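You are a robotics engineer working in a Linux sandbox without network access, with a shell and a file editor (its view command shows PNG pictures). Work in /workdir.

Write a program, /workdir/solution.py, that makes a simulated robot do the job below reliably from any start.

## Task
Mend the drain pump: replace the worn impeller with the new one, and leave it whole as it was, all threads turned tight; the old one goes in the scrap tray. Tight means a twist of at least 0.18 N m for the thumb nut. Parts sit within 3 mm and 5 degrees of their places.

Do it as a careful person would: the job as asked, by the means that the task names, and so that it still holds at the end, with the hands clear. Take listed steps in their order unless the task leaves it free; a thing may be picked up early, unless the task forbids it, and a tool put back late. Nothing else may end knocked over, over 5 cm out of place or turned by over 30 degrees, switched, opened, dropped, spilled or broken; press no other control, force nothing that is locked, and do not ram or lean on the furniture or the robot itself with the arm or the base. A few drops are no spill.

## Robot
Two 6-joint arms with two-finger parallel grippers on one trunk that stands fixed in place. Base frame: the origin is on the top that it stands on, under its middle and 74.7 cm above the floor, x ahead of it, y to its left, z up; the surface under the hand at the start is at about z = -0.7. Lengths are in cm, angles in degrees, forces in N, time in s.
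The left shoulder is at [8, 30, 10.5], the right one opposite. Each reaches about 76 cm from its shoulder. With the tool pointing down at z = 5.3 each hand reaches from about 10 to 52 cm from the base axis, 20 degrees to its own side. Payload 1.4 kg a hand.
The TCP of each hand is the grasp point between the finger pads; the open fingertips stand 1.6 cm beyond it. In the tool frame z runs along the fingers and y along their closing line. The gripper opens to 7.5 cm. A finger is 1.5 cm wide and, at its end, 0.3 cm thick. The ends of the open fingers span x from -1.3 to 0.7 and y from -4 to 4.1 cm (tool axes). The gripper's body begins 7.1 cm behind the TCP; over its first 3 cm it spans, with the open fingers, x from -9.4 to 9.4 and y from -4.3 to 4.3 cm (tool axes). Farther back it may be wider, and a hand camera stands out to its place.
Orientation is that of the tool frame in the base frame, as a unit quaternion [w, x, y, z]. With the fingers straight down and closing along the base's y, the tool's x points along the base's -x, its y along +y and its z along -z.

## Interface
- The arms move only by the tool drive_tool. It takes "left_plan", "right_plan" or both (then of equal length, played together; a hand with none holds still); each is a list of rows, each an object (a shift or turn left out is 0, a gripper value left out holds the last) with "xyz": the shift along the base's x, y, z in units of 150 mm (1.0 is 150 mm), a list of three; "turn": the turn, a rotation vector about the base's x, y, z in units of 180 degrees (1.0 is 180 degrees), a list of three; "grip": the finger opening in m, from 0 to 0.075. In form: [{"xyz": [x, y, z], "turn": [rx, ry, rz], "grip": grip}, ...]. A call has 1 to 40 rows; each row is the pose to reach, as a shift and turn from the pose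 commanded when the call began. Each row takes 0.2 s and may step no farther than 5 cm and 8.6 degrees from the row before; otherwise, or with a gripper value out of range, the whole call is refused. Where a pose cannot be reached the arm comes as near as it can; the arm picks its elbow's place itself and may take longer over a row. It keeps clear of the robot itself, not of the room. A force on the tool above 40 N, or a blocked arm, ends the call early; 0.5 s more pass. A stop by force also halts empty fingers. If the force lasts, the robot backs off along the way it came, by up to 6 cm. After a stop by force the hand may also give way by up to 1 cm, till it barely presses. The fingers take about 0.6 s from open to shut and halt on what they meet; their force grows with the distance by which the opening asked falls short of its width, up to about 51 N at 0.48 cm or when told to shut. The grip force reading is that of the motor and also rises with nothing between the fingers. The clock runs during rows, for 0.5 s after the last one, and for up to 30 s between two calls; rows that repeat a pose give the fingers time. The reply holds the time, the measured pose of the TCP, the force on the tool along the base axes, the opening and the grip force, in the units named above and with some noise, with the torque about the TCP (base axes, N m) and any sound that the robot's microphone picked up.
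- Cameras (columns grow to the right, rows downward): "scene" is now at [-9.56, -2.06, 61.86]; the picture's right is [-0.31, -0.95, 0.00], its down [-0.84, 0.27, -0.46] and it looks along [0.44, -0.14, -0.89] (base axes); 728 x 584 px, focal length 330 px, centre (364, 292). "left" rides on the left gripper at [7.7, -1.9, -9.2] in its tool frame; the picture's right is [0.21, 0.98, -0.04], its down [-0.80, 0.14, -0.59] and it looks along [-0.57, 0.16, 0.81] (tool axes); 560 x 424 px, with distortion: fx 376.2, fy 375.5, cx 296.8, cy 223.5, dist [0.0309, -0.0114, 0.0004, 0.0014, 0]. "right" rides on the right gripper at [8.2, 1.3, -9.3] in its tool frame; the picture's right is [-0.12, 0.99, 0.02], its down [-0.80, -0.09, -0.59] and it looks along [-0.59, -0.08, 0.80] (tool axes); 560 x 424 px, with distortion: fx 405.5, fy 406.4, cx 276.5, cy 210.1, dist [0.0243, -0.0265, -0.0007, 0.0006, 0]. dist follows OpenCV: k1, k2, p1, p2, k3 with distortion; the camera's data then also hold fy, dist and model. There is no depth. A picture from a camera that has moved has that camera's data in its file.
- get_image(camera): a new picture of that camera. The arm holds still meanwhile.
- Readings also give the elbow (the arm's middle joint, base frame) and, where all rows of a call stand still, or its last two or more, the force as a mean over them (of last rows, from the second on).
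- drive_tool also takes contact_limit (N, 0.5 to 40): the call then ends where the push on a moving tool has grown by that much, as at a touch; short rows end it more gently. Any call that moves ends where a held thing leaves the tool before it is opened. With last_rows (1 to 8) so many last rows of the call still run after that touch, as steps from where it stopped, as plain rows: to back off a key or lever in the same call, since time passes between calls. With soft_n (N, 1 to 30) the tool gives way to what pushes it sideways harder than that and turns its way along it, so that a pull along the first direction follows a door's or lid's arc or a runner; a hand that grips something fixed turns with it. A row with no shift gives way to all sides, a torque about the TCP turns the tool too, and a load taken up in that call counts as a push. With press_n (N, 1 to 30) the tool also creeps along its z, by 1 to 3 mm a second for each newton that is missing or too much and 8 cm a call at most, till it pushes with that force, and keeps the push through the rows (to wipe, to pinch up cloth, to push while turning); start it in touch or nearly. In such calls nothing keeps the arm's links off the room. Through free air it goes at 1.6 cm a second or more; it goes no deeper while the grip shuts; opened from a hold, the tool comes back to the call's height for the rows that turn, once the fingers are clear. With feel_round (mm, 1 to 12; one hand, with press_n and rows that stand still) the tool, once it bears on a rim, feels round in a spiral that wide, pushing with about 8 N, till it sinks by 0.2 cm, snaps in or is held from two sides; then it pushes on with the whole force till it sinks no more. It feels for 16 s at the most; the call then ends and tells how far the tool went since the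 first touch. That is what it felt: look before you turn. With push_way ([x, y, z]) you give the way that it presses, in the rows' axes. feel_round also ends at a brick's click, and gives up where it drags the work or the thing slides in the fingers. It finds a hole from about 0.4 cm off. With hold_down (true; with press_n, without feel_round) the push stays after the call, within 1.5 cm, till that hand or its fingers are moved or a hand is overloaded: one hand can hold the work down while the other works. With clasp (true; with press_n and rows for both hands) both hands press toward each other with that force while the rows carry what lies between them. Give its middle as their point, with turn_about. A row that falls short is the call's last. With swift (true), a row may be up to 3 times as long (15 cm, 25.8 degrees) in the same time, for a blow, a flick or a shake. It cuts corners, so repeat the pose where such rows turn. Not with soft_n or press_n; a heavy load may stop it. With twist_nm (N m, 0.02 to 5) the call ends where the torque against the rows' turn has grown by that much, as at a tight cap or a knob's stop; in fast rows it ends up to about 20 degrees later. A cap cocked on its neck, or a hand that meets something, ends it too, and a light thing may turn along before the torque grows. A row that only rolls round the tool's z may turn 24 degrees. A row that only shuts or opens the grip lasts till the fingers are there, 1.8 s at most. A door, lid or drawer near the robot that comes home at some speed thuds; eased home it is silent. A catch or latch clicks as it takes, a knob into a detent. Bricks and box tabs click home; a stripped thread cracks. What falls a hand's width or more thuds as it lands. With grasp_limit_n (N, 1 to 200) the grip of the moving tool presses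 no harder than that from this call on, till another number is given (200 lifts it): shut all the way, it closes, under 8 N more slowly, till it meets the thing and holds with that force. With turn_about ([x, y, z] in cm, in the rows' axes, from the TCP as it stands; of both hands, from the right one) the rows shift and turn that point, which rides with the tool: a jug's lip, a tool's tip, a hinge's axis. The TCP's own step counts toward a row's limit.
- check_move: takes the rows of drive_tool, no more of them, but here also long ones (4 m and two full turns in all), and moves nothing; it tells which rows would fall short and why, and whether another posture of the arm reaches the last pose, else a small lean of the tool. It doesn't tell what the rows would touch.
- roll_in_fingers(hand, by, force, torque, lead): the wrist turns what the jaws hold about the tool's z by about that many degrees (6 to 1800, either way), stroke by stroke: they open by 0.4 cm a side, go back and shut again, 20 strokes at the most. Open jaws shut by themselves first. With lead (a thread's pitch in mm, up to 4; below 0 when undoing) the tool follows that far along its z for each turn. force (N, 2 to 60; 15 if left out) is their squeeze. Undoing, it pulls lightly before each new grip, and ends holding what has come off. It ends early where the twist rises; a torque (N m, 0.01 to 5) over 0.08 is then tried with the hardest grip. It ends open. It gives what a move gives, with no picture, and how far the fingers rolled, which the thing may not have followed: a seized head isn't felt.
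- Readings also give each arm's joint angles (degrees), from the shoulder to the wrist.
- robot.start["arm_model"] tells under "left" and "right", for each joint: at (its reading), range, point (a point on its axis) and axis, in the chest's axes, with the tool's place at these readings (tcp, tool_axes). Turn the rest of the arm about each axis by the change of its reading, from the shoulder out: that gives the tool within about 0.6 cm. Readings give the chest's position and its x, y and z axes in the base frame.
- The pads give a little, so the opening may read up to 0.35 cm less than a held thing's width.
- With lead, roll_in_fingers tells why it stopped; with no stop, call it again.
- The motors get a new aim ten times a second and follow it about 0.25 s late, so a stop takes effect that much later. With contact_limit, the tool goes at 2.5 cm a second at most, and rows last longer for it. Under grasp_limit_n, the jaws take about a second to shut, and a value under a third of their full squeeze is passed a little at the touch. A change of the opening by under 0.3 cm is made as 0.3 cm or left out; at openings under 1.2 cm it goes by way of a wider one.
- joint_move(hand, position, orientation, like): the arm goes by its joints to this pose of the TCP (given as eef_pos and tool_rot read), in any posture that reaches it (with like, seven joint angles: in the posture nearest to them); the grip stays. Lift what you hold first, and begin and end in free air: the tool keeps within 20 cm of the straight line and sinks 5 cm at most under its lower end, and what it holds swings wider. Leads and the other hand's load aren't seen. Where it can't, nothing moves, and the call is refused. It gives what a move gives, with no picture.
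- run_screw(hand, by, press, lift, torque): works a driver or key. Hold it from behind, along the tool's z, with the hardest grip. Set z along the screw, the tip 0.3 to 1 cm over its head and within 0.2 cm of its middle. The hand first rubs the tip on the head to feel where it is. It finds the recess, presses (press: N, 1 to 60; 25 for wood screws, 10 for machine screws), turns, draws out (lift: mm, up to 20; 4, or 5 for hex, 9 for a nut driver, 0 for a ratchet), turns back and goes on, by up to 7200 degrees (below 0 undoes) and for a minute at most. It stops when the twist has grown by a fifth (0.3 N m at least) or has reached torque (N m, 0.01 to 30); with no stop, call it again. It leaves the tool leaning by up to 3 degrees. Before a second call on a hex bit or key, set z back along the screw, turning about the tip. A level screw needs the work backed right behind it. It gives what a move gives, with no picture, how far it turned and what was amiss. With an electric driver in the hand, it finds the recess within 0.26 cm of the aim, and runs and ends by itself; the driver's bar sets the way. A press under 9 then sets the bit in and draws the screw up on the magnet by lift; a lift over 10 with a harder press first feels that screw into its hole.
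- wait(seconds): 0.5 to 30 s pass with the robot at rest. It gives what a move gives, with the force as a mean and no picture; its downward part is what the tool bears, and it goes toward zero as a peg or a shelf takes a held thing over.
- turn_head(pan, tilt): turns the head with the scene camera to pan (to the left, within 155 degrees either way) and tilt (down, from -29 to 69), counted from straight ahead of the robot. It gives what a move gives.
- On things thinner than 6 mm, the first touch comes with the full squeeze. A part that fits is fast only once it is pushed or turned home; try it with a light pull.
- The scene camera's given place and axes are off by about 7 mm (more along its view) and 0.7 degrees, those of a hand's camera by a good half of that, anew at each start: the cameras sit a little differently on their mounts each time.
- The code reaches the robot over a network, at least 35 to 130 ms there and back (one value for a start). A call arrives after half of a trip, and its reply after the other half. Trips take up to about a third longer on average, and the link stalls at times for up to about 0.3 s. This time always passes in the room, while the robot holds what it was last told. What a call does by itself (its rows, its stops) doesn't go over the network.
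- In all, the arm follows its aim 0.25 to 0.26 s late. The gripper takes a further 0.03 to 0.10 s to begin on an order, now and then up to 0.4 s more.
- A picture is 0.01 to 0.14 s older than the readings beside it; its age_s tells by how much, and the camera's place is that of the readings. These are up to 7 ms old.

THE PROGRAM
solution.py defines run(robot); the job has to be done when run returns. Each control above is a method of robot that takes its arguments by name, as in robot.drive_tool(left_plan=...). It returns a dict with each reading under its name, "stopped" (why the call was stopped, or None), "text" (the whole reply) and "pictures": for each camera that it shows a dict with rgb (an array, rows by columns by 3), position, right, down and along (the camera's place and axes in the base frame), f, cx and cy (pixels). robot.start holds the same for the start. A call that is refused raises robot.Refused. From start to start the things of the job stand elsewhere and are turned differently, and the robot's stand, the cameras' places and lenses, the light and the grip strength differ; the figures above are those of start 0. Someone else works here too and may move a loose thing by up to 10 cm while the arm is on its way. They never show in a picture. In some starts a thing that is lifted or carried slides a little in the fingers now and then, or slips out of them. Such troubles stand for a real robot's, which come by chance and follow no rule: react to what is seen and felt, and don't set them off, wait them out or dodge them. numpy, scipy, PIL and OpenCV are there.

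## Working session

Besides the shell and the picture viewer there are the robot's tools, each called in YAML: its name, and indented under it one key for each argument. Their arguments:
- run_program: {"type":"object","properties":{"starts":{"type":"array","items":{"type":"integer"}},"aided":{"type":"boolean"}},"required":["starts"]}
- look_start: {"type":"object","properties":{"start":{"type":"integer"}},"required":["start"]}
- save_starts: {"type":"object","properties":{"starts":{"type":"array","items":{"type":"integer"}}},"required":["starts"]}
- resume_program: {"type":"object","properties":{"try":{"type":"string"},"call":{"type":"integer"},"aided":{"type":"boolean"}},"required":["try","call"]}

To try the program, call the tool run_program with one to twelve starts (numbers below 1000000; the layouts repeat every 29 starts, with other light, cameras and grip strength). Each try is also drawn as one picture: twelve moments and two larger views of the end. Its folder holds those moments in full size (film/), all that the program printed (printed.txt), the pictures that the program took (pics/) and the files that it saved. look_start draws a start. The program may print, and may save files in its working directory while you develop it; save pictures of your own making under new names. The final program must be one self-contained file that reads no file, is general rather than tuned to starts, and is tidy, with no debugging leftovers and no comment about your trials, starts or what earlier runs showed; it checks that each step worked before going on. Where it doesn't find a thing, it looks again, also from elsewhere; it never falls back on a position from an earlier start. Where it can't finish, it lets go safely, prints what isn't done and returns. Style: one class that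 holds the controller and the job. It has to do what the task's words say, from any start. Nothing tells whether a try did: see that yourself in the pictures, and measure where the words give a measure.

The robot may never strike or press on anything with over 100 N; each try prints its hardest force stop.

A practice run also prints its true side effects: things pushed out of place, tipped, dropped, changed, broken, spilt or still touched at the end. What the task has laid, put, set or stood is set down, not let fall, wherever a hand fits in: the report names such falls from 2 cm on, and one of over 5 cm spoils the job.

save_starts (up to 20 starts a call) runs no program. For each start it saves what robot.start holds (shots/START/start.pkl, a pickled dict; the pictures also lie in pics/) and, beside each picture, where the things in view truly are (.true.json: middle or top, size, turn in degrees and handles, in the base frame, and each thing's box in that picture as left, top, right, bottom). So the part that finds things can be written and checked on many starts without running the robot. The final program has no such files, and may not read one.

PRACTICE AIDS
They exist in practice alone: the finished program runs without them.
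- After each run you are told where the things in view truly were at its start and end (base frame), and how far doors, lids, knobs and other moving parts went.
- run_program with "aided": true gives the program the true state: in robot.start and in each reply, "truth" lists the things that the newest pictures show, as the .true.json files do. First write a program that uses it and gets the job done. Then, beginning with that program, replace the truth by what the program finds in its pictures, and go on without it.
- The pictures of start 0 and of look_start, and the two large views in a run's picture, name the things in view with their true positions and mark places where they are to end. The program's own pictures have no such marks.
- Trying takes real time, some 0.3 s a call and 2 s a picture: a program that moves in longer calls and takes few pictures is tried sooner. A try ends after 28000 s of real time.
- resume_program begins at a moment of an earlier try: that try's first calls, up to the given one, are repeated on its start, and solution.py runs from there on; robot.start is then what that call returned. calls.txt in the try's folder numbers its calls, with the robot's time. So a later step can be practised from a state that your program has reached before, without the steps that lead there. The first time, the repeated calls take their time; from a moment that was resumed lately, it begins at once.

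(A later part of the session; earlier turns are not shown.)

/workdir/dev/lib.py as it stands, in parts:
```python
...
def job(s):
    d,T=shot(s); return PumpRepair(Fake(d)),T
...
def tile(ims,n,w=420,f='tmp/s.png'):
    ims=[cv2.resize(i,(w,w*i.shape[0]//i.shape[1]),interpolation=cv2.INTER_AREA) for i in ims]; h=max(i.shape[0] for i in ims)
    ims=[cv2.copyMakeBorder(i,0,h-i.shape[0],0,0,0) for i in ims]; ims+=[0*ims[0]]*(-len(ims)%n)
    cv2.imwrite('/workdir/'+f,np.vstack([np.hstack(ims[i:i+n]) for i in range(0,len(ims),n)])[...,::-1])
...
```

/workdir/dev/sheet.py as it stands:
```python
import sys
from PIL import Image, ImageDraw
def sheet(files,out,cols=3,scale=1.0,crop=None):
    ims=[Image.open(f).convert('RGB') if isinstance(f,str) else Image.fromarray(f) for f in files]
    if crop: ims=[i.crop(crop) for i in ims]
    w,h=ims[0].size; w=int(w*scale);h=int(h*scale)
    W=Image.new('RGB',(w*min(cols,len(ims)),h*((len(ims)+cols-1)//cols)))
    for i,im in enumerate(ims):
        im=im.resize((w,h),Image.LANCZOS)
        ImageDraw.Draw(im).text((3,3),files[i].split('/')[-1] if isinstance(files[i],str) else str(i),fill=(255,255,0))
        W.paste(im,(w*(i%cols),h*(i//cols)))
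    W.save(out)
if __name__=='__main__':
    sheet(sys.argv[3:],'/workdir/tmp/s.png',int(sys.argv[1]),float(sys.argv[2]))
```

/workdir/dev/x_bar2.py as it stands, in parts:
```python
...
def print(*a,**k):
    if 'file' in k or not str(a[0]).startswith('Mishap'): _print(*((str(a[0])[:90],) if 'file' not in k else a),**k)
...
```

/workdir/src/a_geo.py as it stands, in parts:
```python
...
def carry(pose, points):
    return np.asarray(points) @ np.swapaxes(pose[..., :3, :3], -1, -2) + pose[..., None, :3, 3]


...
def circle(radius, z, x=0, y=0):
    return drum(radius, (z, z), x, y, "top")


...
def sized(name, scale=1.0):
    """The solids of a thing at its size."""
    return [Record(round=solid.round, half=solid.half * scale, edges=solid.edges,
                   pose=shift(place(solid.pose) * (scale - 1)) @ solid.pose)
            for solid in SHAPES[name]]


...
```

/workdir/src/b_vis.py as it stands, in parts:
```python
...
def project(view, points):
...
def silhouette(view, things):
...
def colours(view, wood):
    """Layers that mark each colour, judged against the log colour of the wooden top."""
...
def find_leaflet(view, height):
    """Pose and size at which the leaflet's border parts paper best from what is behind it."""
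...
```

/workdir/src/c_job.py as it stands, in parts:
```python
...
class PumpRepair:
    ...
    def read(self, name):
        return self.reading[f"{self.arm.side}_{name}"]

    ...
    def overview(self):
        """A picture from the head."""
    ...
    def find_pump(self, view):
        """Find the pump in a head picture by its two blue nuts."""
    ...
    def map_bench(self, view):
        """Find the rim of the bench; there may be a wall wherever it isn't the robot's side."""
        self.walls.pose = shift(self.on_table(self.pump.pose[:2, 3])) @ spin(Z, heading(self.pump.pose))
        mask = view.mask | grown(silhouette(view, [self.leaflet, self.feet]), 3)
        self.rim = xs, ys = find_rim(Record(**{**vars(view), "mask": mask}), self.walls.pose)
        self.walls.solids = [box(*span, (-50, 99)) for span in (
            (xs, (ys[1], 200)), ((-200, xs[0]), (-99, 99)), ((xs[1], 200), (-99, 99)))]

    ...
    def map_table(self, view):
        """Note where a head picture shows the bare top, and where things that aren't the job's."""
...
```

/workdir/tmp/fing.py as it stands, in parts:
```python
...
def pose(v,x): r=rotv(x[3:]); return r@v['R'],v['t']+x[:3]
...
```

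run_program:
  starts: [285,286,287,288,289,290,291,292,293,294,295,296]

```text
start 285: the program ran to its end; ended at 317 s after 200 calls; force stops 0; side effects: none; picture: runs/044_start285/film.png
truly, at the start (base frame, cm): new impeller middle [14.2, 0.2, 0.8], turned 44.0 degrees; pump housing middle [17.5, 13.8, 8.4], turned -104.0 degrees; clamp bar middle [18.9, 13.4, 9.1], turned -104.0 degrees; thumb nut middle [20.2, 18.3, 9.9], turned 47.0 degrees; thumb nut middle [17.7, 8.5, 9.9], turned 178.0 degrees; scrap top [18.0, -14.5, 0.0], turned -92.0 degrees; dust filter middle [36.1, -22.3, 0.5], turned -39.0 degrees; leaflet middle [46.5, 5.0, 12.4], turned -121.0 degrees; scrap tray middle [18.0, -14.5, 1.1], turned -92.0 degrees
truly, at the end (base frame, cm): new impeller middle [14.2, 0.2, 0.8], turned 44.0 degrees; pump housing middle [17.5, 13.8, 8.4], turned -104.0 degrees; clamp bar middle [7.1, -8.9, 0.3], turned -121.0 degrees; thumb nut middle [23.8, 0.3, 0.6], turned 116.0 degrees; thumb nut middle [37.3, 25.7, 0.6], turned -157.0 degrees; worn impeller middle [18.9, 13.4, 6.7], turned -104.0 degrees; scrap top [18.0, -14.5, 0.0], turned -92.0 degrees; dust filter middle [36.1, -22.3, 0.5], turned -39.0 degrees; scrap tray middle [18.0, -14.5, 1.1], turned -92.0 degrees; leaflet middle [46.5, 5.0, 12.4], turned -121.0 degrees; trim sleeve middle [-3.7, -14.5, 2.5], turned -86.0 degrees
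Mishap: there is no free place for the housing.
Mishap: there is no free place for the housing.
Mishap: there is no free place for the housing.
Mishap: there is no free place for the housing.
Mishap: there is no free place for the housing.
Mishap: there is no free place for the housing.
Mishap: there is no free place for the housing.
Mishap: there is no free place for the housing.
Mishap: there is no free place for the housing.
Mishap: there is no free place for the housing.
Mishap: there is no free place for the housing.
Mishap: there is no free place for the housing.
Stopped because the housing could not be put in its place. Not done: housing taken off, shaft clip taken off, worn impeller scrapped, new impeller fitted, shaft clip fitted, housing fitted, clamp bar fitted, thumb nut fitted, thumb nut fitted
Mishap: there is no free place for the housing.
Mishap: there is no free place for the housing.

start 286: the program ran to its end; ended at 743 s after 440 calls; force stops 0; side effects: none; picture: runs/044_start286/film.png
truly, at the start (base frame, cm): new impeller middle [26.2, 7.8, 0.9], turned 136.0 degrees; pump housing middle [16.2, -6.7, 8.5], turned -85.0 degrees; clamp bar middle [17.7, -6.6, 9.2], turned -85.0 degrees; thumb nut middle [17.2, -1.5, 10.1], turned -50.0 degrees; thumb nut middle [18.2, -11.7, 10.0], turned -85.0 degrees; scrap top [26.9, -32.8, 0.1], turned -79.0 degrees; dust filter middle [41.0, -37.4, 0.5], turned -28.0 degrees; scrap tray middle [26.9, -32.8, 1.2], turned -79.0 degrees; leaflet middle [45.6, 7.6, 13.3], turned -81.0 degrees; trim sleeve middle [1.4, -43.2, 2.6], turned -122.0 degrees
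truly, at the end (base frame, cm): pump housing middle [16.2, -6.7, 8.5], turned -85.0 degrees; clamp bar middle [17.7, -6.6, 9.2], turned -84.0 degrees; thumb nut middle [17.2, -1.5, 10.0], turned 169.0 degrees; thumb nut middle [18.2, -11.7, 10.0], turned -115.0 degrees; worn impeller middle [26.6, -30.8, 1.3], turned -139.0 degrees; scrap top [26.9, -32.8, 0.1], turned -79.0 degrees; scrap tray middle [26.9, -32.8, 1.2], turned -79.0 degrees; dust filter middle [41.0, -37.4, 0.5], turned -28.0 degrees; leaflet middle [45.6, 7.6, 13.3], turned -81.0 degrees; trim sleeve middle [1.4, -43.2, 2.6], turned -122.0 degrees
The pump is mended.

start 287: the program ran to its end; ended at 686 s after 444 calls; force stops 0; side effects: none; picture: runs/044_start287/film.png
truly, at the start (base frame, cm): new impeller middle [26.3, 17.8, 0.6], turned -98.0 degrees; pump housing middle [13.5, 9.5, 8.1], turned -88.0 degrees; clamp bar middle [15.0, 9.6, 8.8], turned -88.0 degrees; thumb nut middle [14.9, 14.6, 9.6], turned 89.0 degrees; thumb nut middle [15.2, 4.6, 9.5], turned -88.0 degrees; scrap top [22.2, -16.9, -0.1], turned -95.0 degrees; dust filter middle [43.2, -25.9, 0.3], turned -63.0 degrees; leaflet middle [41.8, 17.9, 13.4], turned -87.0 degrees; scrap tray middle [22.2, -16.9, 1.0], turned -95.0 degrees; trim sleeve middle [-1.9, -24.1, 2.4], turned -88.0 degrees
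truly, at the end (base frame, cm): pump housing middle [13.5, 9.5, 8.1], turned -88.0 degrees; clamp bar middle [15.0, 9.7, 8.8], turned -88.0 degrees; shaft clip middle [15.0, 9.6, 8.3], turned -89.0 degrees; thumb nut middle [14.9, 14.6, 9.6], turned 112.0 degrees; thumb nut middle [15.2, 4.6, 9.6], turned -49.0 degrees; worn impeller middle [22.5, -15.2, 1.0], turned -80.0 degrees; scrap top [22.2, -16.9, -0.1], turned -95.0 degrees; leaflet middle [41.8, 17.9, 13.4], turned -87.0 degrees; scrap tray middle [22.2, -16.9, 1.0], turned -95.0 degrees; dust filter middle [43.2, -25.9, 0.3], turned -63.0 degrees; trim sleeve middle [-1.9, -24.1, 2.4], turned -88.0 degrees
The pump is mended.

start 288: the program ran to its end; ended at 727 s after 440 calls; force stops 0; side effects: none; picture: runs/044_start288/film.png
truly, at the start (base frame, cm): new impeller middle [23.9, 30.3, 0.7], turned 153.0 degrees; pump housing middle [15.4, 15.8, 8.7], turned -95.0 degrees; clamp bar middle [17.0, 15.6, 9.5], turned -95.0 degrees; thumb nut middle [17.5, 21.0, 10.5], turned 141.0 degrees; thumb nut middle [16.5, 10.2, 10.3], turned -95.0 degrees; scrap top [20.5, -12.4, -0.1], turned -88.0 degrees; leaflet middle [41.6, 22.6, 13.3], turned -97.0 degrees; dust filter middle [37.5, -14.1, 0.3], turned -120.0 degrees; scrap tray middle [20.5, -12.4, 1.0], turned -88.0 degrees; trim sleeve middle [-0.6, -15.6, 2.4], turned -88.0 degrees
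truly, at the end (base frame, cm): pump housing middle [15.4, 15.8, 8.7], turned -95.0 degrees; clamp bar middle [16.9, 15.7, 9.5], turned -95.0 degrees; thumb nut middle [17.5, 21.0, 10.3], turned 142.0 degrees; thumb nut middle [16.5, 10.2, 10.3], turned 167.0 degrees; worn impeller middle [20.5, -10.2, 1.1], turned -119.0 degrees; scrap top [20.5, -12.4, -0.1], turned -88.0 degrees; leaflet middle [41.6, 22.6, 13.3], turned -97.0 degrees; scrap tray middle [20.5, -12.4, 1.0], turned -88.0 degrees; dust filter middle [37.5, -14.1, 0.3], turned -120.0 degrees; trim sleeve middle [-0.6, -15.6, 2.4], turned -88.0 degrees
The pump is mended.

start 289: the program ran to its end; ended at 735 s after 450 calls; force stops 0; side effects: none; picture: runs/044_start289/film.png
truly, at the start (base frame, cm): new impeller middle [10.6, 12.7, 0.8], turned 33.0 degrees; pump housing middle [13.5, -6.4, 8.3], turned -82.0 degrees; clamp bar middle [15.0, -6.2, 9.0], turned -82.0 degrees; thumb nut middle [14.3, -1.3, 9.8], turned -157.0 degrees; thumb nut middle [15.7, -11.2, 9.9], turned 32.0 degrees; scrap top [24.4, -30.8, 0.1], turned -70.0 degrees; dust filter middle [41.4, -30.6, 0.5], turned -50.0 degrees; scrap tray middle [24.4, -30.8, 1.2], turned -70.0 degrees; leaflet middle [39.9, 0.7, 12.4], turned -91.0 degrees; trim sleeve middle [-0.9, -40.1, 2.6], turned -123.0 degrees
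truly, at the end (base frame, cm): pump housing middle [13.5, -6.4, 8.3], turned -83.0 degrees; clamp bar middle [14.9, -6.2, 9.0], turned -83.0 degrees; thumb nut middle [14.3, -1.3, 9.7], turned 19.0 degrees; thumb nut middle [15.7, -11.2, 9.7], turned 158.0 degrees; worn impeller middle [23.8, -28.9, 1.2], turned 169.0 degrees; scrap top [24.4, -30.8, 0.1], turned -70.0 degrees; scrap tray middle [24.4, -30.8, 1.2], turned -70.0 degrees; dust filter middle [41.4, -30.6, 0.5], turned -50.0 degrees; leaflet middle [39.9, 0.7, 12.4], turned -91.0 degrees; trim sleeve middle [-0.9, -40.1, 2.6], turned -123.0 degrees
The pump is mended.

start 290: the program ran to its end; ended at 735 s after 457 calls; force stops 0; side effects: none; picture: runs/044_start290/film.png
truly, at the start (base frame, cm): new impeller middle [18.8, 7.9, 0.5], turned -106.0 degrees; pump housing middle [17.3, -5.0, 8.1], turned -97.0 degrees; clamp bar middle [18.8, -5.2, 8.8], turned -97.0 degrees; thumb nut middle [19.4, -0.1, 9.6], turned 3.0 degrees; thumb nut middle [18.3, -10.2, 9.6], turned -112.0 degrees; scrap top [21.8, -32.7, -0.3], turned -82.0 degrees; scrap tray middle [21.8, -32.7, 0.8], turned -82.0 degrees; dust filter middle [35.2, -37.6, 0.2], turned -97.0 degrees; leaflet middle [44.2, -4.7, 13.6], turned -94.0 degrees; trim sleeve middle [-3.0, -38.2, 2.2], turned -97.0 degrees
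truly, at the end (base frame, cm): pump housing middle [17.3, -5.0, 8.1], turned -96.0 degrees; clamp bar middle [18.8, -5.1, 8.8], turned -97.0 degrees; thumb nut middle [19.4, -0.1, 9.6], turned -55.0 degrees; thumb nut middle [18.3, -10.2, 9.6], turned -71.0 degrees; worn impeller middle [22.0, -34.7, 0.9], turned 172.0 degrees; scrap top [21.8, -32.7, -0.3], turned -82.0 degrees; scrap tray middle [21.8, -32.7, 0.8], turned -82.0 degrees; dust filter middle [35.2, -37.6, 0.2], turned -97.0 degrees; leaflet middle [44.2, -4.7, 13.6], turned -94.0 degrees; trim sleeve middle [-3.0, -38.2, 2.2], turned -97.0 degrees
The pump is mended.

start 291: the program ran to its end; ended at 686 s after 429 calls; force stops 0; side effects: none; picture: runs/044_start291/film.png
truly, at the start (base frame, cm): new impeller middle [10.9, -2.1, 0.2], turned 164.0 degrees; pump housing middle [19.7, -14.2, 7.6], turned -85.0 degrees; clamp bar middle [21.2, -14.1, 8.3], turned -85.0 degrees; thumb nut middle [20.8, -9.2, 9.1], turned 155.0 degrees; thumb nut middle [21.5, -19.0, 9.1], turned -115.0 degrees; scrap top [29.0, -37.8, -0.5], turned -91.0 degrees; scrap tray middle [29.0, -37.8, 0.6], turned -91.0 degrees; dust filter middle [48.7, -46.0, -0.1], turned -23.0 degrees; leaflet middle [48.1, -3.7, 13.3], turned -97.0 degrees; trim sleeve middle [4.3, -48.3, 2.0], turned -36.0 degrees
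truly, at the end (base frame, cm): pump housing middle [19.7, -14.2, 7.6], turned -85.0 degrees; clamp bar middle [21.1, -14.0, 8.3], turned -86.0 degrees; thumb nut middle [20.8, -9.2, 9.0], turned -52.0 degrees; thumb nut middle [21.5, -19.0, 9.0], turned -57.0 degrees; worn impeller middle [28.8, -39.7, 0.6], turned -167.0 degrees; scrap top [29.0, -37.7, -0.5], turned -91.0 degrees; scrap tray middle [29.0, -37.7, 0.6], turned -91.0 degrees; trim sleeve middle [4.3, -48.3, 2.0], turned -36.0 degrees; dust filter middle [48.7, -46.0, -0.1], turned -23.0 degrees; leaflet middle [48.1, -3.7, 13.3], turned -97.0 degrees
The pump is mended.

start 292: the program ran to its end; ended at 701 s after 433 calls; force stops 0; side effects: none; picture: runs/044_start292/film.png
truly, at the start (base frame, cm): new impeller middle [0.8, 9.5, 1.3], turned -104.0 degrees; pump housing middle [12.9, -8.8, 9.2], turned -86.0 degrees; clamp bar middle [14.5, -8.7, 10.0], turned -86.0 degrees; thumb nut middle [14.2, -3.3, 10.9], turned -38.0 degrees; thumb nut middle [14.9, -14.1, 10.9], turned 92.0 degrees; scrap top [21.8, -36.3, 0.4], turned -90.0 degrees; dust filter middle [36.4, -38.4, 0.9], turned -103.0 degrees; scrap tray middle [21.8, -36.3, 1.5], turned -90.0 degrees; leaflet middle [39.0, -3.5, 12.8], turned -101.0 degrees; trim sleeve middle [-0.2, -42.0, 2.9], turned -100.0 degrees
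truly, at the end (base frame, cm): pump housing middle [12.8, -8.8, 9.2], turned -86.0 degrees; clamp bar middle [14.4, -8.7, 10.0], turned -86.0 degrees; thumb nut middle [14.2, -3.3, 10.8], turned 84.0 degrees; thumb nut middle [14.9, -14.1, 10.8], turned 150.0 degrees; worn impeller middle [21.7, -34.3, 1.7], turned -173.0 degrees; scrap top [21.8, -36.3, 0.4], turned -90.0 degrees; scrap tray middle [21.8, -36.3, 1.5], turned -90.0 degrees; dust filter middle [36.4, -38.4, 0.9], turned -103.0 degrees; trim sleeve middle [-0.2, -42.0, 2.9], turned -100.0 degrees; leaflet middle [39.0, -3.5, 12.8], turned -101.0 degrees
The pump is mended.

start 293: the program ran to its end; ended at 747 s after 452 calls; force stops 0; side effects: none; picture: runs/044_start293/film.png
truly, at the start (base frame, cm): new impeller middle [22.5, 37.2, 0.5], turned -124.0 degrees; pump housing middle [17.4, 14.7, 8.4], turned -88.0 degrees; clamp bar middle [19.0, 14.7, 9.2], turned -88.0 degrees; thumb nut middle [18.8, 20.1, 10.0], turned 112.0 degrees; thumb nut middle [19.2, 9.4, 10.0], turned 8.0 degrees; scrap top [25.6, -10.6, -0.3], turned -83.0 degrees; dust filter middle [38.7, -20.1, 0.1], turned -33.0 degrees; leaflet middle [48.6, 17.3, 13.4], turned -88.0 degrees; scrap tray middle [25.6, -10.6, 0.8], turned -83.0 degrees; trim sleeve middle [7.5, -13.4, 2.2], turned -78.0 degrees
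truly, at the end (base frame, cm): pump housing middle [17.4, 14.7, 8.4], turned -88.0 degrees; clamp bar middle [18.9, 14.8, 9.2], turned -88.0 degrees; thumb nut middle [18.8, 20.1, 10.0], turned -148.0 degrees; thumb nut middle [19.2, 9.4, 10.0], turned -3.0 degrees; worn impeller middle [25.3, -8.8, 0.9], turned -128.0 degrees; scrap top [25.6, -10.6, -0.3], turned -83.0 degrees; leaflet middle [48.6, 17.3, 13.4], turned -88.0 degrees; dust filter middle [38.7, -20.1, 0.1], turned -33.0 degrees; scrap tray middle [25.6, -10.6, 0.8], turned -83.0 degrees; trim sleeve middle [7.5, -13.4, 2.2], turned -78.0 degrees
The pump is mended.

start 294: the program ran to its end; ended at 771 s after 462 calls; force stops 0; side effects: none; picture: runs/044_start294/film.png
truly, at the start (base frame, cm): new impeller middle [17.3, 5.3, 0.9], turned -124.0 degrees; pump housing middle [17.5, -10.6, 8.3], turned -83.0 degrees; clamp bar middle [19.0, -10.4, 9.0], turned -83.0 degrees; thumb nut middle [18.4, -5.5, 9.9], turned 158.0 degrees; thumb nut middle [19.6, -15.4, 9.8], turned -83.0 degrees; scrap top [27.9, -37.5, 0.1], turned -79.0 degrees; dust filter middle [48.2, -40.1, 0.6], turned -99.0 degrees; scrap tray middle [27.9, -37.5, 1.2], turned -79.0 degrees; leaflet middle [41.1, 1.1, 13.2], turned -100.0 degrees; trim sleeve middle [3.2, -45.5, 2.6], turned -109.0 degrees
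truly, at the end (base frame, cm): pump housing middle [17.5, -10.6, 8.3], turned -83.0 degrees; clamp bar middle [18.9, -10.4, 9.0], turned -83.0 degrees; thumb nut middle [18.4, -5.5, 9.8], turned 169.0 degrees; thumb nut middle [19.6, -15.4, 9.8], turned 11.0 degrees; worn impeller middle [28.2, -39.5, 1.3], turned 176.0 degrees; scrap top [27.9, -37.5, 0.1], turned -79.0 degrees; scrap tray middle [27.9, -37.5, 1.2], turned -79.0 degrees; leaflet middle [41.1, 1.1, 13.2], turned -100.0 degrees; dust filter middle [48.2, -40.1, 0.6], turned -99.0 degrees; trim sleeve middle [3.2, -45.5, 2.6], turned -109.0 degrees
The pump is mended.

start 295: the program ran to its end; ended at 855 s after 534 calls; force stops 0; side effects: none; picture: runs/044_start295/film.png
truly, at the start (base frame, cm): new impeller middle [30.3, -21.8, 0.5], turned -130.0 degrees; pump housing middle [27.7, -35.7, 7.9], turned -49.0 degrees; clamp bar middle [28.8, -34.7, 8.6], turned -49.0 degrees; thumb nut middle [25.6, -31.0, 9.3], turned -49.0 degrees; scrap top [39.5, -45.2, -0.2], turned 38.0 degrees; scrap tray middle [39.5, -45.2, 0.9], turned 38.0 degrees; leaflet middle [47.1, -9.8, 12.8], turned -37.0 degrees; dust filter middle [72.9, -42.1, 0.2], turned 8.0 degrees; trim sleeve middle [42.1, -67.3, 2.3], turned -2.0 degrees
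truly, at the end (base frame, cm): pump housing middle [27.7, -35.7, 7.9], turned -49.0 degrees; clamp bar middle [28.8, -34.8, 8.6], turned -49.0 degrees; thumb nut middle [25.6, -31.0, 9.3], turned -134.0 degrees; thumb nut middle [32.1, -38.4, 9.3], turned -82.0 degrees; worn impeller middle [41.0, -44.2, 0.9], turned -82.0 degrees; scrap tray middle [39.5, -45.2, 0.9], turned 38.0 degrees; leaflet middle [47.1, -9.8, 12.8], turned -37.0 degrees; trim sleeve middle [42.1, -67.3, 2.3], turned -2.0 degrees
Mishap: the thumb nut slipped out of the fingers.
Mishap: the thumb nut doesn't lie as it was set down.
The pump is mended.

start 296: the program ran to its end; ended at 713 s after 430 calls; force stops 0; side effects: none; picture: runs/044_start296/film.png
truly, at the start (base frame, cm): new impeller middle [9.0, -11.3, 0.4], turned -160.0 degrees; pump housing middle [19.2, -11.0, 7.7], turned -79.0 degrees; clamp bar middle [20.6, -10.8, 8.4], turned -79.0 degrees; thumb nut middle [19.8, -6.0, 9.3], turned 51.0 degrees; thumb nut middle [21.5, -15.6, 9.3], turned -35.0 degrees; scrap top [30.9, -37.9, -0.3], turned -76.0 degrees; scrap tray middle [30.9, -37.9, 0.8], turned -76.0 degrees; dust filter middle [51.5, -35.5, 0.1], turned -58.0 degrees; leaflet middle [38.8, -1.2, 11.7], turned -64.0 degrees; trim sleeve middle [12.4, -44.6, 2.2], turned -100.0 degrees
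truly, at the end (base frame, cm): pump housing middle [19.2, -11.0, 7.7], turned -80.0 degrees; clamp bar middle [20.6, -10.8, 8.4], turned -80.0 degrees; thumb nut middle [19.8, -6.0, 9.2], turned 21.0 degrees; thumb nut middle [21.5, -15.6, 9.2], turned 175.0 degrees; worn impeller middle [30.4, -36.1, 0.8], turned -135.0 degrees; scrap top [30.9, -37.9, -0.3], turned -76.0 degrees; scrap tray middle [30.9, -37.9, 0.8], turned -76.0 degrees; leaflet middle [38.8, -1.2, 11.7], turned -64.0 degrees; dust filter middle [51.5, -35.5, 0.1], turned -58.0 degrees
The pump is mended.
```

save_starts:
  starts: [285]

```text
shots/285: start.pkl, pics/000_scene.true.json, pics/000_right.true.json, pics/000_left.true.json
```

```bash
cd /workdir && export OMP_NUM_THREADS=1; cat > tmp/n16.py <<'E'
exec(open('dev/lib.py').read())
ims=[]
for s in map(int,sys.argv[1:]):
    j,T=job(s); v=j.overview()
    j.leaflet.pose,size=find_leaflet(v,j.table.pose[2,3]); j.leaflet.solids=sized('leaflet',size)
    print(j.find_pump(v)); j.map_bench(v); print(j.rim); j.map_table(v)
    im=v.image.astype(np.uint8).copy(); xs,ys=j.rim
    P=np.array([(xs[0],ys[0],0),(xs[1],ys[0],0),(xs[1],ys[1],0),(xs[0],ys[1],0),(xs[0],ys[0],0)])
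    for u in project(v,carry(j.walls.pose,np.vstack([np.linspace(a,b,60) for a,b in zip(P,P[1:])]))): cv2.circle(im,tuple(u.astype(int).tolist()),2,(255,0,255),-1)
    for st in j.strangers: cv2.drawContours(im,cv2.findContours(silhouette(v,[st]),cv2.RETR_EXTERNAL,cv2.CHAIN_APPROX_NONE)[0],-1,(255,0,0),2)
    ims+=[im,np.stack([255*j.colours(v)['wood'],0*v.mask,255*v.mask],-1).astype(np.uint8)]
tile(ims,2,600)
E
python tmp/n16.py 285
```

```text
True
([np.int64(-84), np.int64(71)], [np.int64(-25), np.int64(50)])
```

View /workdir/tmp/s.png

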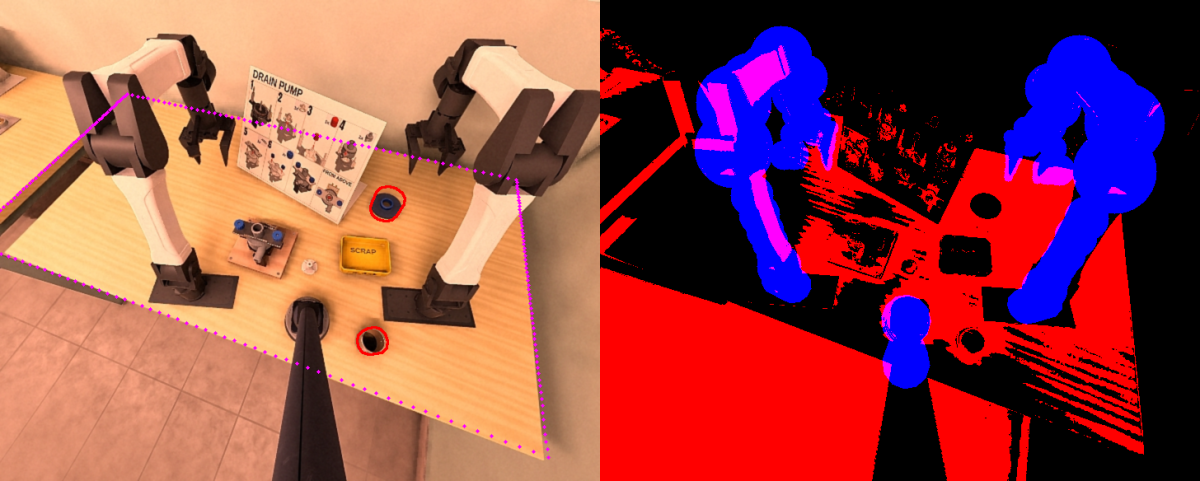

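```bash
cd /workdir && export OMP_NUM_THREADS=1 && python - <<'E'
exec(open('dev/lib.py').read())
j,T=job(285); v=j.overview(); j.colours(v); print(np.exp(j.wood['scene'])-8)
for x,y in((100,300),(150,330),(240,260),(330,370),(520,220),(600,480),(380,290)): print((x,y),v.image[y-2:y+3,x-2:x+3].mean((0,1)))
E
ls shots | wc -l; df -h /workdir | tail -1
```

```text
[245.67 150.51  83.51]
(100, 300) [254.74 213.51 141.51]
(150, 330) [254.23 205.36 131.81]
(240, 260) [253.17 188.3  111.95]
(330, 370) [253.94 187.92 114.23]
(520, 220) [192.97 116.76  59.61]
(600, 480) [253.55 175.65 104.99]
(380, 290) [254.28 163.9   93.25]
41
/dev/vda        252G   14G   68G  17% /
```

save_starts:
  starts: [1000,1001,1002,1003,1004,1005,1006,1007,1008,1009,1010,1011,1012,1013,1014,1015,1016,1017,1018,1019]

```text
shots/1000: start.pkl, pics/000_scene.true.json, pics/000_right.true.json, pics/000_left.true.json
shots/1001: start.pkl, pics/000_scene.true.json, pics/000_right.true.json, pics/000_left.true.json
shots/1002: start.pkl, pics/000_scene.true.json, pics/000_right.true.json, pics/000_left.true.json
shots/1003: start.pkl, pics/000_scene.true.json, pics/000_right.true.json, pics/000_left.true.json
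shots/1004: start.pkl, pics/000_scene.true.json, pics/000_right.true.json, pics/000_left.true.json
shots/1005: start.pkl, pics/000_scene.true.json, pics/000_right.true.json, pics/000_left.true.json
shots/1006: start.pkl, pics/000_scene.true.json, pics/000_right.true.json, pics/000_left.true.json
shots/1007: start.pkl, pics/000_scene.true.json, pics/000_right.true.json, pics/000_left.true.json
shots/1008: start.pkl, pics/000_scene.true.json, pics/000_right.true.json, pics/000_left.true.json
shots/1009: start.pkl, pics/000_scene.true.json, pics/000_right.true.json, pics/000_left.true.json
shots/1010: start.pkl, pics/000_scene.true.json, pics/000_right.true.json, pics/000_left.true.json
shots/1011: start.pkl, pics/000_scene.true.json, pics/000_right.true.json, pics/000_left.true.json
shots/1012: start.pkl, pics/000_scene.true.json, pics/000_right.true.json, pics/000_left.true.json
shots/1013: start.pkl, pics/000_scene.true.json, pics/000_right.true.json, pics/000_left.true.json
shots/1014: start.pkl, pics/000_scene.true.json, pics/000_right.true.json, pics/000_left.true.json
shots/1015: start.pkl, pics/000_scene.true.json, pics/000_right.true.json, pics/000_left.true.json
shots/1016: start.pkl, pics/000_scene.true.json, pics/000_right.true.json, pics/000_left.true.json
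shots/1017: start.pkl, pics/000_scene.true.json, pics/000_right.true.json, pics/000_left.true.json
shots/1018: start.pkl, pics/000_scene.true.json, pics/000_right.true.json, pics/000_left.true.json
shots/1019: start.pkl, pics/000_scene.true.json, pics/000_right.true.json, pics/000_left.true.json
```

save_starts:
  starts: [1020,1021,1022,1023,1024,1025,1026,1027,1028,1029,1030,1031,1032,1033,1034,1035,1036,1037,1038,1039]

```text
shots/1020: start.pkl, pics/000_scene.true.json, pics/000_right.true.json, pics/000_left.true.json
shots/1021: start.pkl, pics/000_scene.true.json, pics/000_right.true.json, pics/000_left.true.json
shots/1022: start.pkl, pics/000_scene.true.json, pics/000_right.true.json, pics/000_left.true.json
shots/1023: start.pkl, pics/000_scene.true.json, pics/000_right.true.json, pics/000_left.true.json
shots/1024: start.pkl, pics/000_scene.true.json, pics/000_right.true.json, pics/000_left.true.json
shots/1025: start.pkl, pics/000_scene.true.json, pics/000_right.true.json, pics/000_left.true.json
shots/1026: start.pkl, pics/000_scene.true.json, pics/000_right.true.json, pics/000_left.true.json
shots/1027: start.pkl, pics/000_scene.true.json, pics/000_right.true.json, pics/000_left.true.json
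shots/1028: start.pkl, pics/000_scene.true.json, pics/000_right.true.json, pics/000_left.true.json
shots/1029: start.pkl, pics/000_scene.true.json, pics/000_right.true.json, pics/000_left.true.json
shots/1030: start.pkl, pics/000_scene.true.json, pics/000_right.true.json, pics/000_left.true.json
shots/1031: start.pkl, pics/000_scene.true.json, pics/000_right.true.json, pics/000_left.true.json
shots/1032: start.pkl, pics/000_scene.true.json, pics/000_right.true.json, pics/000_left.true.json
shots/1033: start.pkl, pics/000_scene.true.json, pics/000_right.true.json, pics/000_left.true.json
shots/1034: start.pkl, pics/000_scene.true.json, pics/000_right.true.json, pics/000_left.true.json
shots/1035: start.pkl, pics/000_scene.true.json, pics/000_right.true.json, pics/000_left.true.json
shots/1036: start.pkl, pics/000_scene.true.json, pics/000_right.true.json, pics/000_left.true.json
shots/1037: start.pkl, pics/000_scene.true.json, pics/000_right.true.json, pics/000_left.true.json
shots/1038: start.pkl, pics/000_scene.true.json, pics/000_right.true.json, pics/000_left.true.json
shots/1039: start.pkl, pics/000_scene.true.json, pics/000_right.true.json, pics/000_left.true.json
```

save_starts:
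  starts: [1040,1041,1042,1043,1044,1045,1046,1047,1048,1049,1050,1051,1052,1053,1054,1055,1056,1057,1058,1059]

```text
shots/1040: start.pkl, pics/000_scene.true.json, pics/000_right.true.json, pics/000_left.true.json
shots/1041: start.pkl, pics/000_scene.true.json, pics/000_right.true.json, pics/000_left.true.json
shots/1042: start.pkl, pics/000_scene.true.json, pics/000_right.true.json, pics/000_left.true.json
shots/1043: start.pkl, pics/000_scene.true.json, pics/000_right.true.json, pics/000_left.true.json
shots/1044: start.pkl, pics/000_scene.true.json, pics/000_right.true.json, pics/000_left.true.json
shots/1045: start.pkl, pics/000_scene.true.json, pics/000_right.true.json, pics/000_left.true.json
shots/1046: start.pkl, pics/000_scene.true.json, pics/000_right.true.json, pics/000_left.true.json
shots/1047: start.pkl, pics/000_scene.true.json, pics/000_right.true.json, pics/000_left.true.json
shots/1048: start.pkl, pics/000_scene.true.json, pics/000_right.true.json, pics/000_left.true.json
shots/1049: start.pkl, pics/000_scene.true.json, pics/000_right.true.json, pics/000_left.true.json
shots/1050: start.pkl, pics/000_scene.true.json, pics/000_right.true.json, pics/000_left.true.json
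shots/1051: start.pkl, pics/000_scene.true.json, pics/000_right.true.json, pics/000_left.true.json
shots/1052: start.pkl, pics/000_scene.true.json, pics/000_right.true.json, pics/000_left.true.json
shots/1053: start.pkl, pics/000_scene.true.json, pics/000_right.true.json, pics/000_left.true.json
shots/1054: start.pkl, pics/000_scene.true.json, pics/000_right.true.json, pics/000_left.true.json
shots/1055: start.pkl, pics/000_scene.true.json, pics/000_right.true.json, pics/000_left.true.json
shots/1056: start.pkl, pics/000_scene.true.json, pics/000_right.true.json, pics/000_left.true.json
shots/1057: start.pkl, pics/000_scene.true.json, pics/000_right.true.json, pics/000_left.true.json
shots/1058: start.pkl, pics/000_scene.true.json, pics/000_right.true.json, pics/000_left.true.json
shots/1059: start.pkl, pics/000_scene.true.json, pics/000_right.true.json, pics/000_left.true.json
```

save_starts:
  starts: [1060,1061,1062,1063,1064,1065,1066,1067,1068,1069,1070,1071,1072,1073,1074,1075,1076,1077,1078,1079]

```text
shots/1060: start.pkl, pics/000_scene.true.json, pics/000_right.true.json, pics/000_left.true.json
shots/1061: start.pkl, pics/000_scene.true.json, pics/000_right.true.json, pics/000_left.true.json
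shots/1062: start.pkl, pics/000_scene.true.json, pics/000_right.true.json, pics/000_left.true.json
shots/1063: start.pkl, pics/000_scene.true.json, pics/000_right.true.json, pics/000_left.true.json
shots/1064: start.pkl, pics/000_scene.true.json, pics/000_right.true.json, pics/000_left.true.json
shots/1065: start.pkl, pics/000_scene.true.json, pics/000_right.true.json, pics/000_left.true.json
shots/1066: start.pkl, pics/000_scene.true.json, pics/000_right.true.json, pics/000_left.true.json
shots/1067: start.pkl, pics/000_scene.true.json, pics/000_right.true.json, pics/000_left.true.json
shots/1068: start.pkl, pics/000_scene.true.json, pics/000_right.true.json, pics/000_left.true.json
shots/1069: start.pkl, pics/000_scene.true.json, pics/000_right.true.json, pics/000_left.true.json
shots/1070: start.pkl, pics/000_scene.true.json, pics/000_right.true.json, pics/000_left.true.json
shots/1071: start.pkl, pics/000_scene.true.json, pics/000_right.true.json, pics/000_left.true.json
shots/1072: start.pkl, pics/000_scene.true.json, pics/000_right.true.json, pics/000_left.true.json
shots/1073: start.pkl, pics/000_scene.true.json, pics/000_right.true.json, pics/000_left.true.json
shots/1074: start.pkl, pics/000_scene.true.json, pics/000_right.true.json, pics/000_left.true.json
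shots/1075: start.pkl, pics/000_scene.true.json, pics/000_right.true.json, pics/000_left.true.json
shots/1076: start.pkl, pics/000_scene.true.json, pics/000_right.true.json, pics/000_left.true.json
shots/1077: start.pkl, pics/000_scene.true.json, pics/000_right.true.json, pics/000_left.true.json
shots/1078: start.pkl, pics/000_scene.true.json, pics/000_right.true.json, pics/000_left.true.json
shots/1079: start.pkl, pics/000_scene.true.json, pics/000_right.true.json, pics/000_left.true.json
```

save_starts:
  starts: [1080,1081,1082,1083,1084,1085,1086,1087,1088,1089,1090,1091,1092,1093,1094,1095,1096,1097,1098,1099]

```text
shots/1080: start.pkl, pics/000_scene.true.json, pics/000_right.true.json, pics/000_left.true.json
shots/1081: start.pkl, pics/000_scene.true.json, pics/000_right.true.json, pics/000_left.true.json
shots/1082: start.pkl, pics/000_scene.true.json, pics/000_right.true.json, pics/000_left.true.json
shots/1083: start.pkl, pics/000_scene.true.json, pics/000_right.true.json, pics/000_left.true.json
shots/1084: start.pkl, pics/000_scene.true.json, pics/000_right.true.json, pics/000_left.true.json
shots/1085: start.pkl, pics/000_scene.true.json, pics/000_right.true.json, pics/000_left.true.json
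shots/1086: start.pkl, pics/000_scene.true.json, pics/000_right.true.json, pics/000_left.true.json
shots/1087: start.pkl, pics/000_scene.true.json, pics/000_right.true.json, pics/000_left.true.json
shots/1088: start.pkl, pics/000_scene.true.json, pics/000_right.true.json, pics/000_left.true.json
shots/1089: start.pkl, pics/000_scene.true.json, pics/000_right.true.json, pics/000_left.true.json
shots/1090: start.pkl, pics/000_scene.true.json, pics/000_right.true.json, pics/000_left.true.json
shots/1091: start.pkl, pics/000_scene.true.json, pics/000_right.true.json, pics/000_left.true.json
shots/1092: start.pkl, pics/000_scene.true.json, pics/000_right.true.json, pics/000_left.true.json
shots/1093: start.pkl, pics/000_scene.true.json, pics/000_right.true.json, pics/000_left.true.json
shots/1094: start.pkl, pics/000_scene.true.json, pics/000_right.true.json, pics/000_left.true.json
shots/1095: start.pkl, pics/000_scene.true.json, pics/000_right.true.json, pics/000_left.true.json
shots/1096: start.pkl, pics/000_scene.true.json, pics/000_right.true.json, pics/000_left.true.json
shots/1097: start.pkl, pics/000_scene.true.json, pics/000_right.true.json, pics/000_left.true.json
shots/1098: start.pkl, pics/000_scene.true.json, pics/000_right.true.json, pics/000_left.true.json
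shots/1099: start.pkl, pics/000_scene.true.json, pics/000_right.true.json, pics/000_left.true.json
```

save_starts:
  starts: [1100,1101,1102,1103,1104,1105,1106,1107,1108,1109,1110,1111,1112,1113,1114,1115,1116,1117,1118,1119]

```text
shots/1100: start.pkl, pics/000_scene.true.json, pics/000_right.true.json, pics/000_left.true.json
shots/1101: start.pkl, pics/000_scene.true.json, pics/000_right.true.json, pics/000_left.true.json
shots/1102: start.pkl, pics/000_scene.true.json, pics/000_right.true.json, pics/000_left.true.json
shots/1103: start.pkl, pics/000_scene.true.json, pics/000_right.true.json, pics/000_left.true.json
shots/1104: start.pkl, pics/000_scene.true.json, pics/000_right.true.json, pics/000_left.true.json
shots/1105: start.pkl, pics/000_scene.true.json, pics/000_right.true.json, pics/000_left.true.json
shots/1106: start.pkl, pics/000_scene.true.json, pics/000_right.true.json, pics/000_left.true.json
shots/1107: start.pkl, pics/000_scene.true.json, pics/000_right.true.json, pics/000_left.true.json
shots/1108: start.pkl, pics/000_scene.true.json, pics/000_right.true.json, pics/000_left.true.json
shots/1109: start.pkl, pics/000_scene.true.json, pics/000_right.true.json, pics/000_left.true.json
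shots/1110: start.pkl, pics/000_scene.true.json, pics/000_right.true.json, pics/000_left.true.json
shots/1111: start.pkl, pics/000_scene.true.json, pics/000_right.true.json, pics/000_left.true.json
shots/1112: start.pkl, pics/000_scene.true.json, pics/000_right.true.json, pics/000_left.true.json
shots/1113: start.pkl, pics/000_scene.true.json, pics/000_right.true.json, pics/000_left.true.json
shots/1114: start.pkl, pics/000_scene.true.json, pics/000_right.true.json, pics/000_left.true.json
shots/1115: start.pkl, pics/000_scene.true.json, pics/000_right.true.json, pics/000_left.true.json
shots/1116: start.pkl, pics/000_scene.true.json, pics/000_right.true.json, pics/000_left.true.json
shots/1117: start.pkl, pics/000_scene.true.json, pics/000_right.true.json, pics/000_left.true.json
shots/1118: start.pkl, pics/000_scene.true.json, pics/000_right.true.json, pics/000_left.true.json
shots/1119: start.pkl, pics/000_scene.true.json, pics/000_right.true.json, pics/000_left.true.json
```

save_starts:
  starts: [1120,1121,1122,1123,1124,1125,1126,1127,1128,1129,1130,1131,1132,1133,1134,1135,1136,1137,1138,1139]

```text
shots/1120: start.pkl, pics/000_scene.true.json, pics/000_right.true.json, pics/000_left.true.json
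shots/1121: start.pkl, pics/000_scene.true.json, pics/000_right.true.json, pics/000_left.true.json
shots/1122: start.pkl, pics/000_scene.true.json, pics/000_right.true.json, pics/000_left.true.json
shots/1123: start.pkl, pics/000_scene.true.json, pics/000_right.true.json, pics/000_left.true.json
shots/1124: start.pkl, pics/000_scene.true.json, pics/000_right.true.json, pics/000_left.true.json
shots/1125: start.pkl, pics/000_scene.true.json, pics/000_right.true.json, pics/000_left.true.json
shots/1126: start.pkl, pics/000_scene.true.json, pics/000_right.true.json, pics/000_left.true.json
shots/1127: start.pkl, pics/000_scene.true.json, pics/000_right.true.json, pics/000_left.true.json
shots/1128: start.pkl, pics/000_scene.true.json, pics/000_right.true.json, pics/000_left.true.json
shots/1129: start.pkl, pics/000_scene.true.json, pics/000_right.true.json, pics/000_left.true.json
shots/1130: start.pkl, pics/000_scene.true.json, pics/000_right.true.json, pics/000_left.true.json
shots/1131: start.pkl, pics/000_scene.true.json, pics/000_right.true.json, pics/000_left.true.json
shots/1132: start.pkl, pics/000_scene.true.json, pics/000_right.true.json, pics/000_left.true.json
shots/1133: start.pkl, pics/000_scene.true.json, pics/000_right.true.json, pics/000_left.true.json
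shots/1134: start.pkl, pics/000_scene.true.json, pics/000_right.true.json, pics/000_left.true.json
shots/1135: start.pkl, pics/000_scene.true.json, pics/000_right.true.json, pics/000_left.true.json
shots/1136: start.pkl, pics/000_scene.true.json, pics/000_right.true.json, pics/000_left.true.json
shots/1137: start.pkl, pics/000_scene.true.json, pics/000_right.true.json, pics/000_left.true.json
shots/1138: start.pkl, pics/000_scene.true.json, pics/000_right.true.json, pics/000_left.true.json
shots/1139: start.pkl, pics/000_scene.true.json, pics/000_right.true.json, pics/000_left.true.json
```

save_starts:
  starts: [1140,1141,1142,1143,1144,1145,1146,1147,1148,1149,1150,1151,1152,1153,1154,1155,1156,1157,1158,1159]

```text
shots/1140: start.pkl, pics/000_scene.true.json, pics/000_right.true.json, pics/000_left.true.json
shots/1141: start.pkl, pics/000_scene.true.json, pics/000_right.true.json, pics/000_left.true.json
shots/1142: start.pkl, pics/000_scene.true.json, pics/000_right.true.json, pics/000_left.true.json
shots/1143: start.pkl, pics/000_scene.true.json, pics/000_right.true.json, pics/000_left.true.json
shots/1144: start.pkl, pics/000_scene.true.json, pics/000_right.true.json, pics/000_left.true.json
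shots/1145: start.pkl, pics/000_scene.true.json, pics/000_right.true.json, pics/000_left.true.json
shots/1146: start.pkl, pics/000_scene.true.json, pics/000_right.true.json, pics/000_left.true.json
shots/1147: start.pkl, pics/000_scene.true.json, pics/000_right.true.json, pics/000_left.true.json
shots/1148: start.pkl, pics/000_scene.true.json, pics/000_right.true.json, pics/000_left.true.json
shots/1149: start.pkl, pics/000_scene.true.json, pics/000_right.true.json, pics/000_left.true.json
shots/1150: start.pkl, pics/000_scene.true.json, pics/000_right.true.json, pics/000_left.true.json
shots/1151: start.pkl, pics/000_scene.true.json, pics/000_right.true.json, pics/000_left.true.json
shots/1152: start.pkl, pics/000_scene.true.json, pics/000_right.true.json, pics/000_left.true.json
shots/1153: start.pkl, pics/000_scene.true.json, pics/000_right.true.json, pics/000_left.true.json
shots/1154: start.pkl, pics/000_scene.true.json, pics/000_right.true.json, pics/000_left.true.json
shots/1155: start.pkl, pics/000_scene.true.json, pics/000_right.true.json, pics/000_left.true.json
shots/1156: start.pkl, pics/000_scene.true.json, pics/000_right.true.json, pics/000_left.true.json
shots/1157: start.pkl, pics/000_scene.true.json, pics/000_right.true.json, pics/000_left.true.json
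shots/1158: start.pkl, pics/000_scene.true.json, pics/000_right.true.json, pics/000_left.true.json
shots/1159: start.pkl, pics/000_scene.true.json, pics/000_right.true.json, pics/000_left.true.json
```

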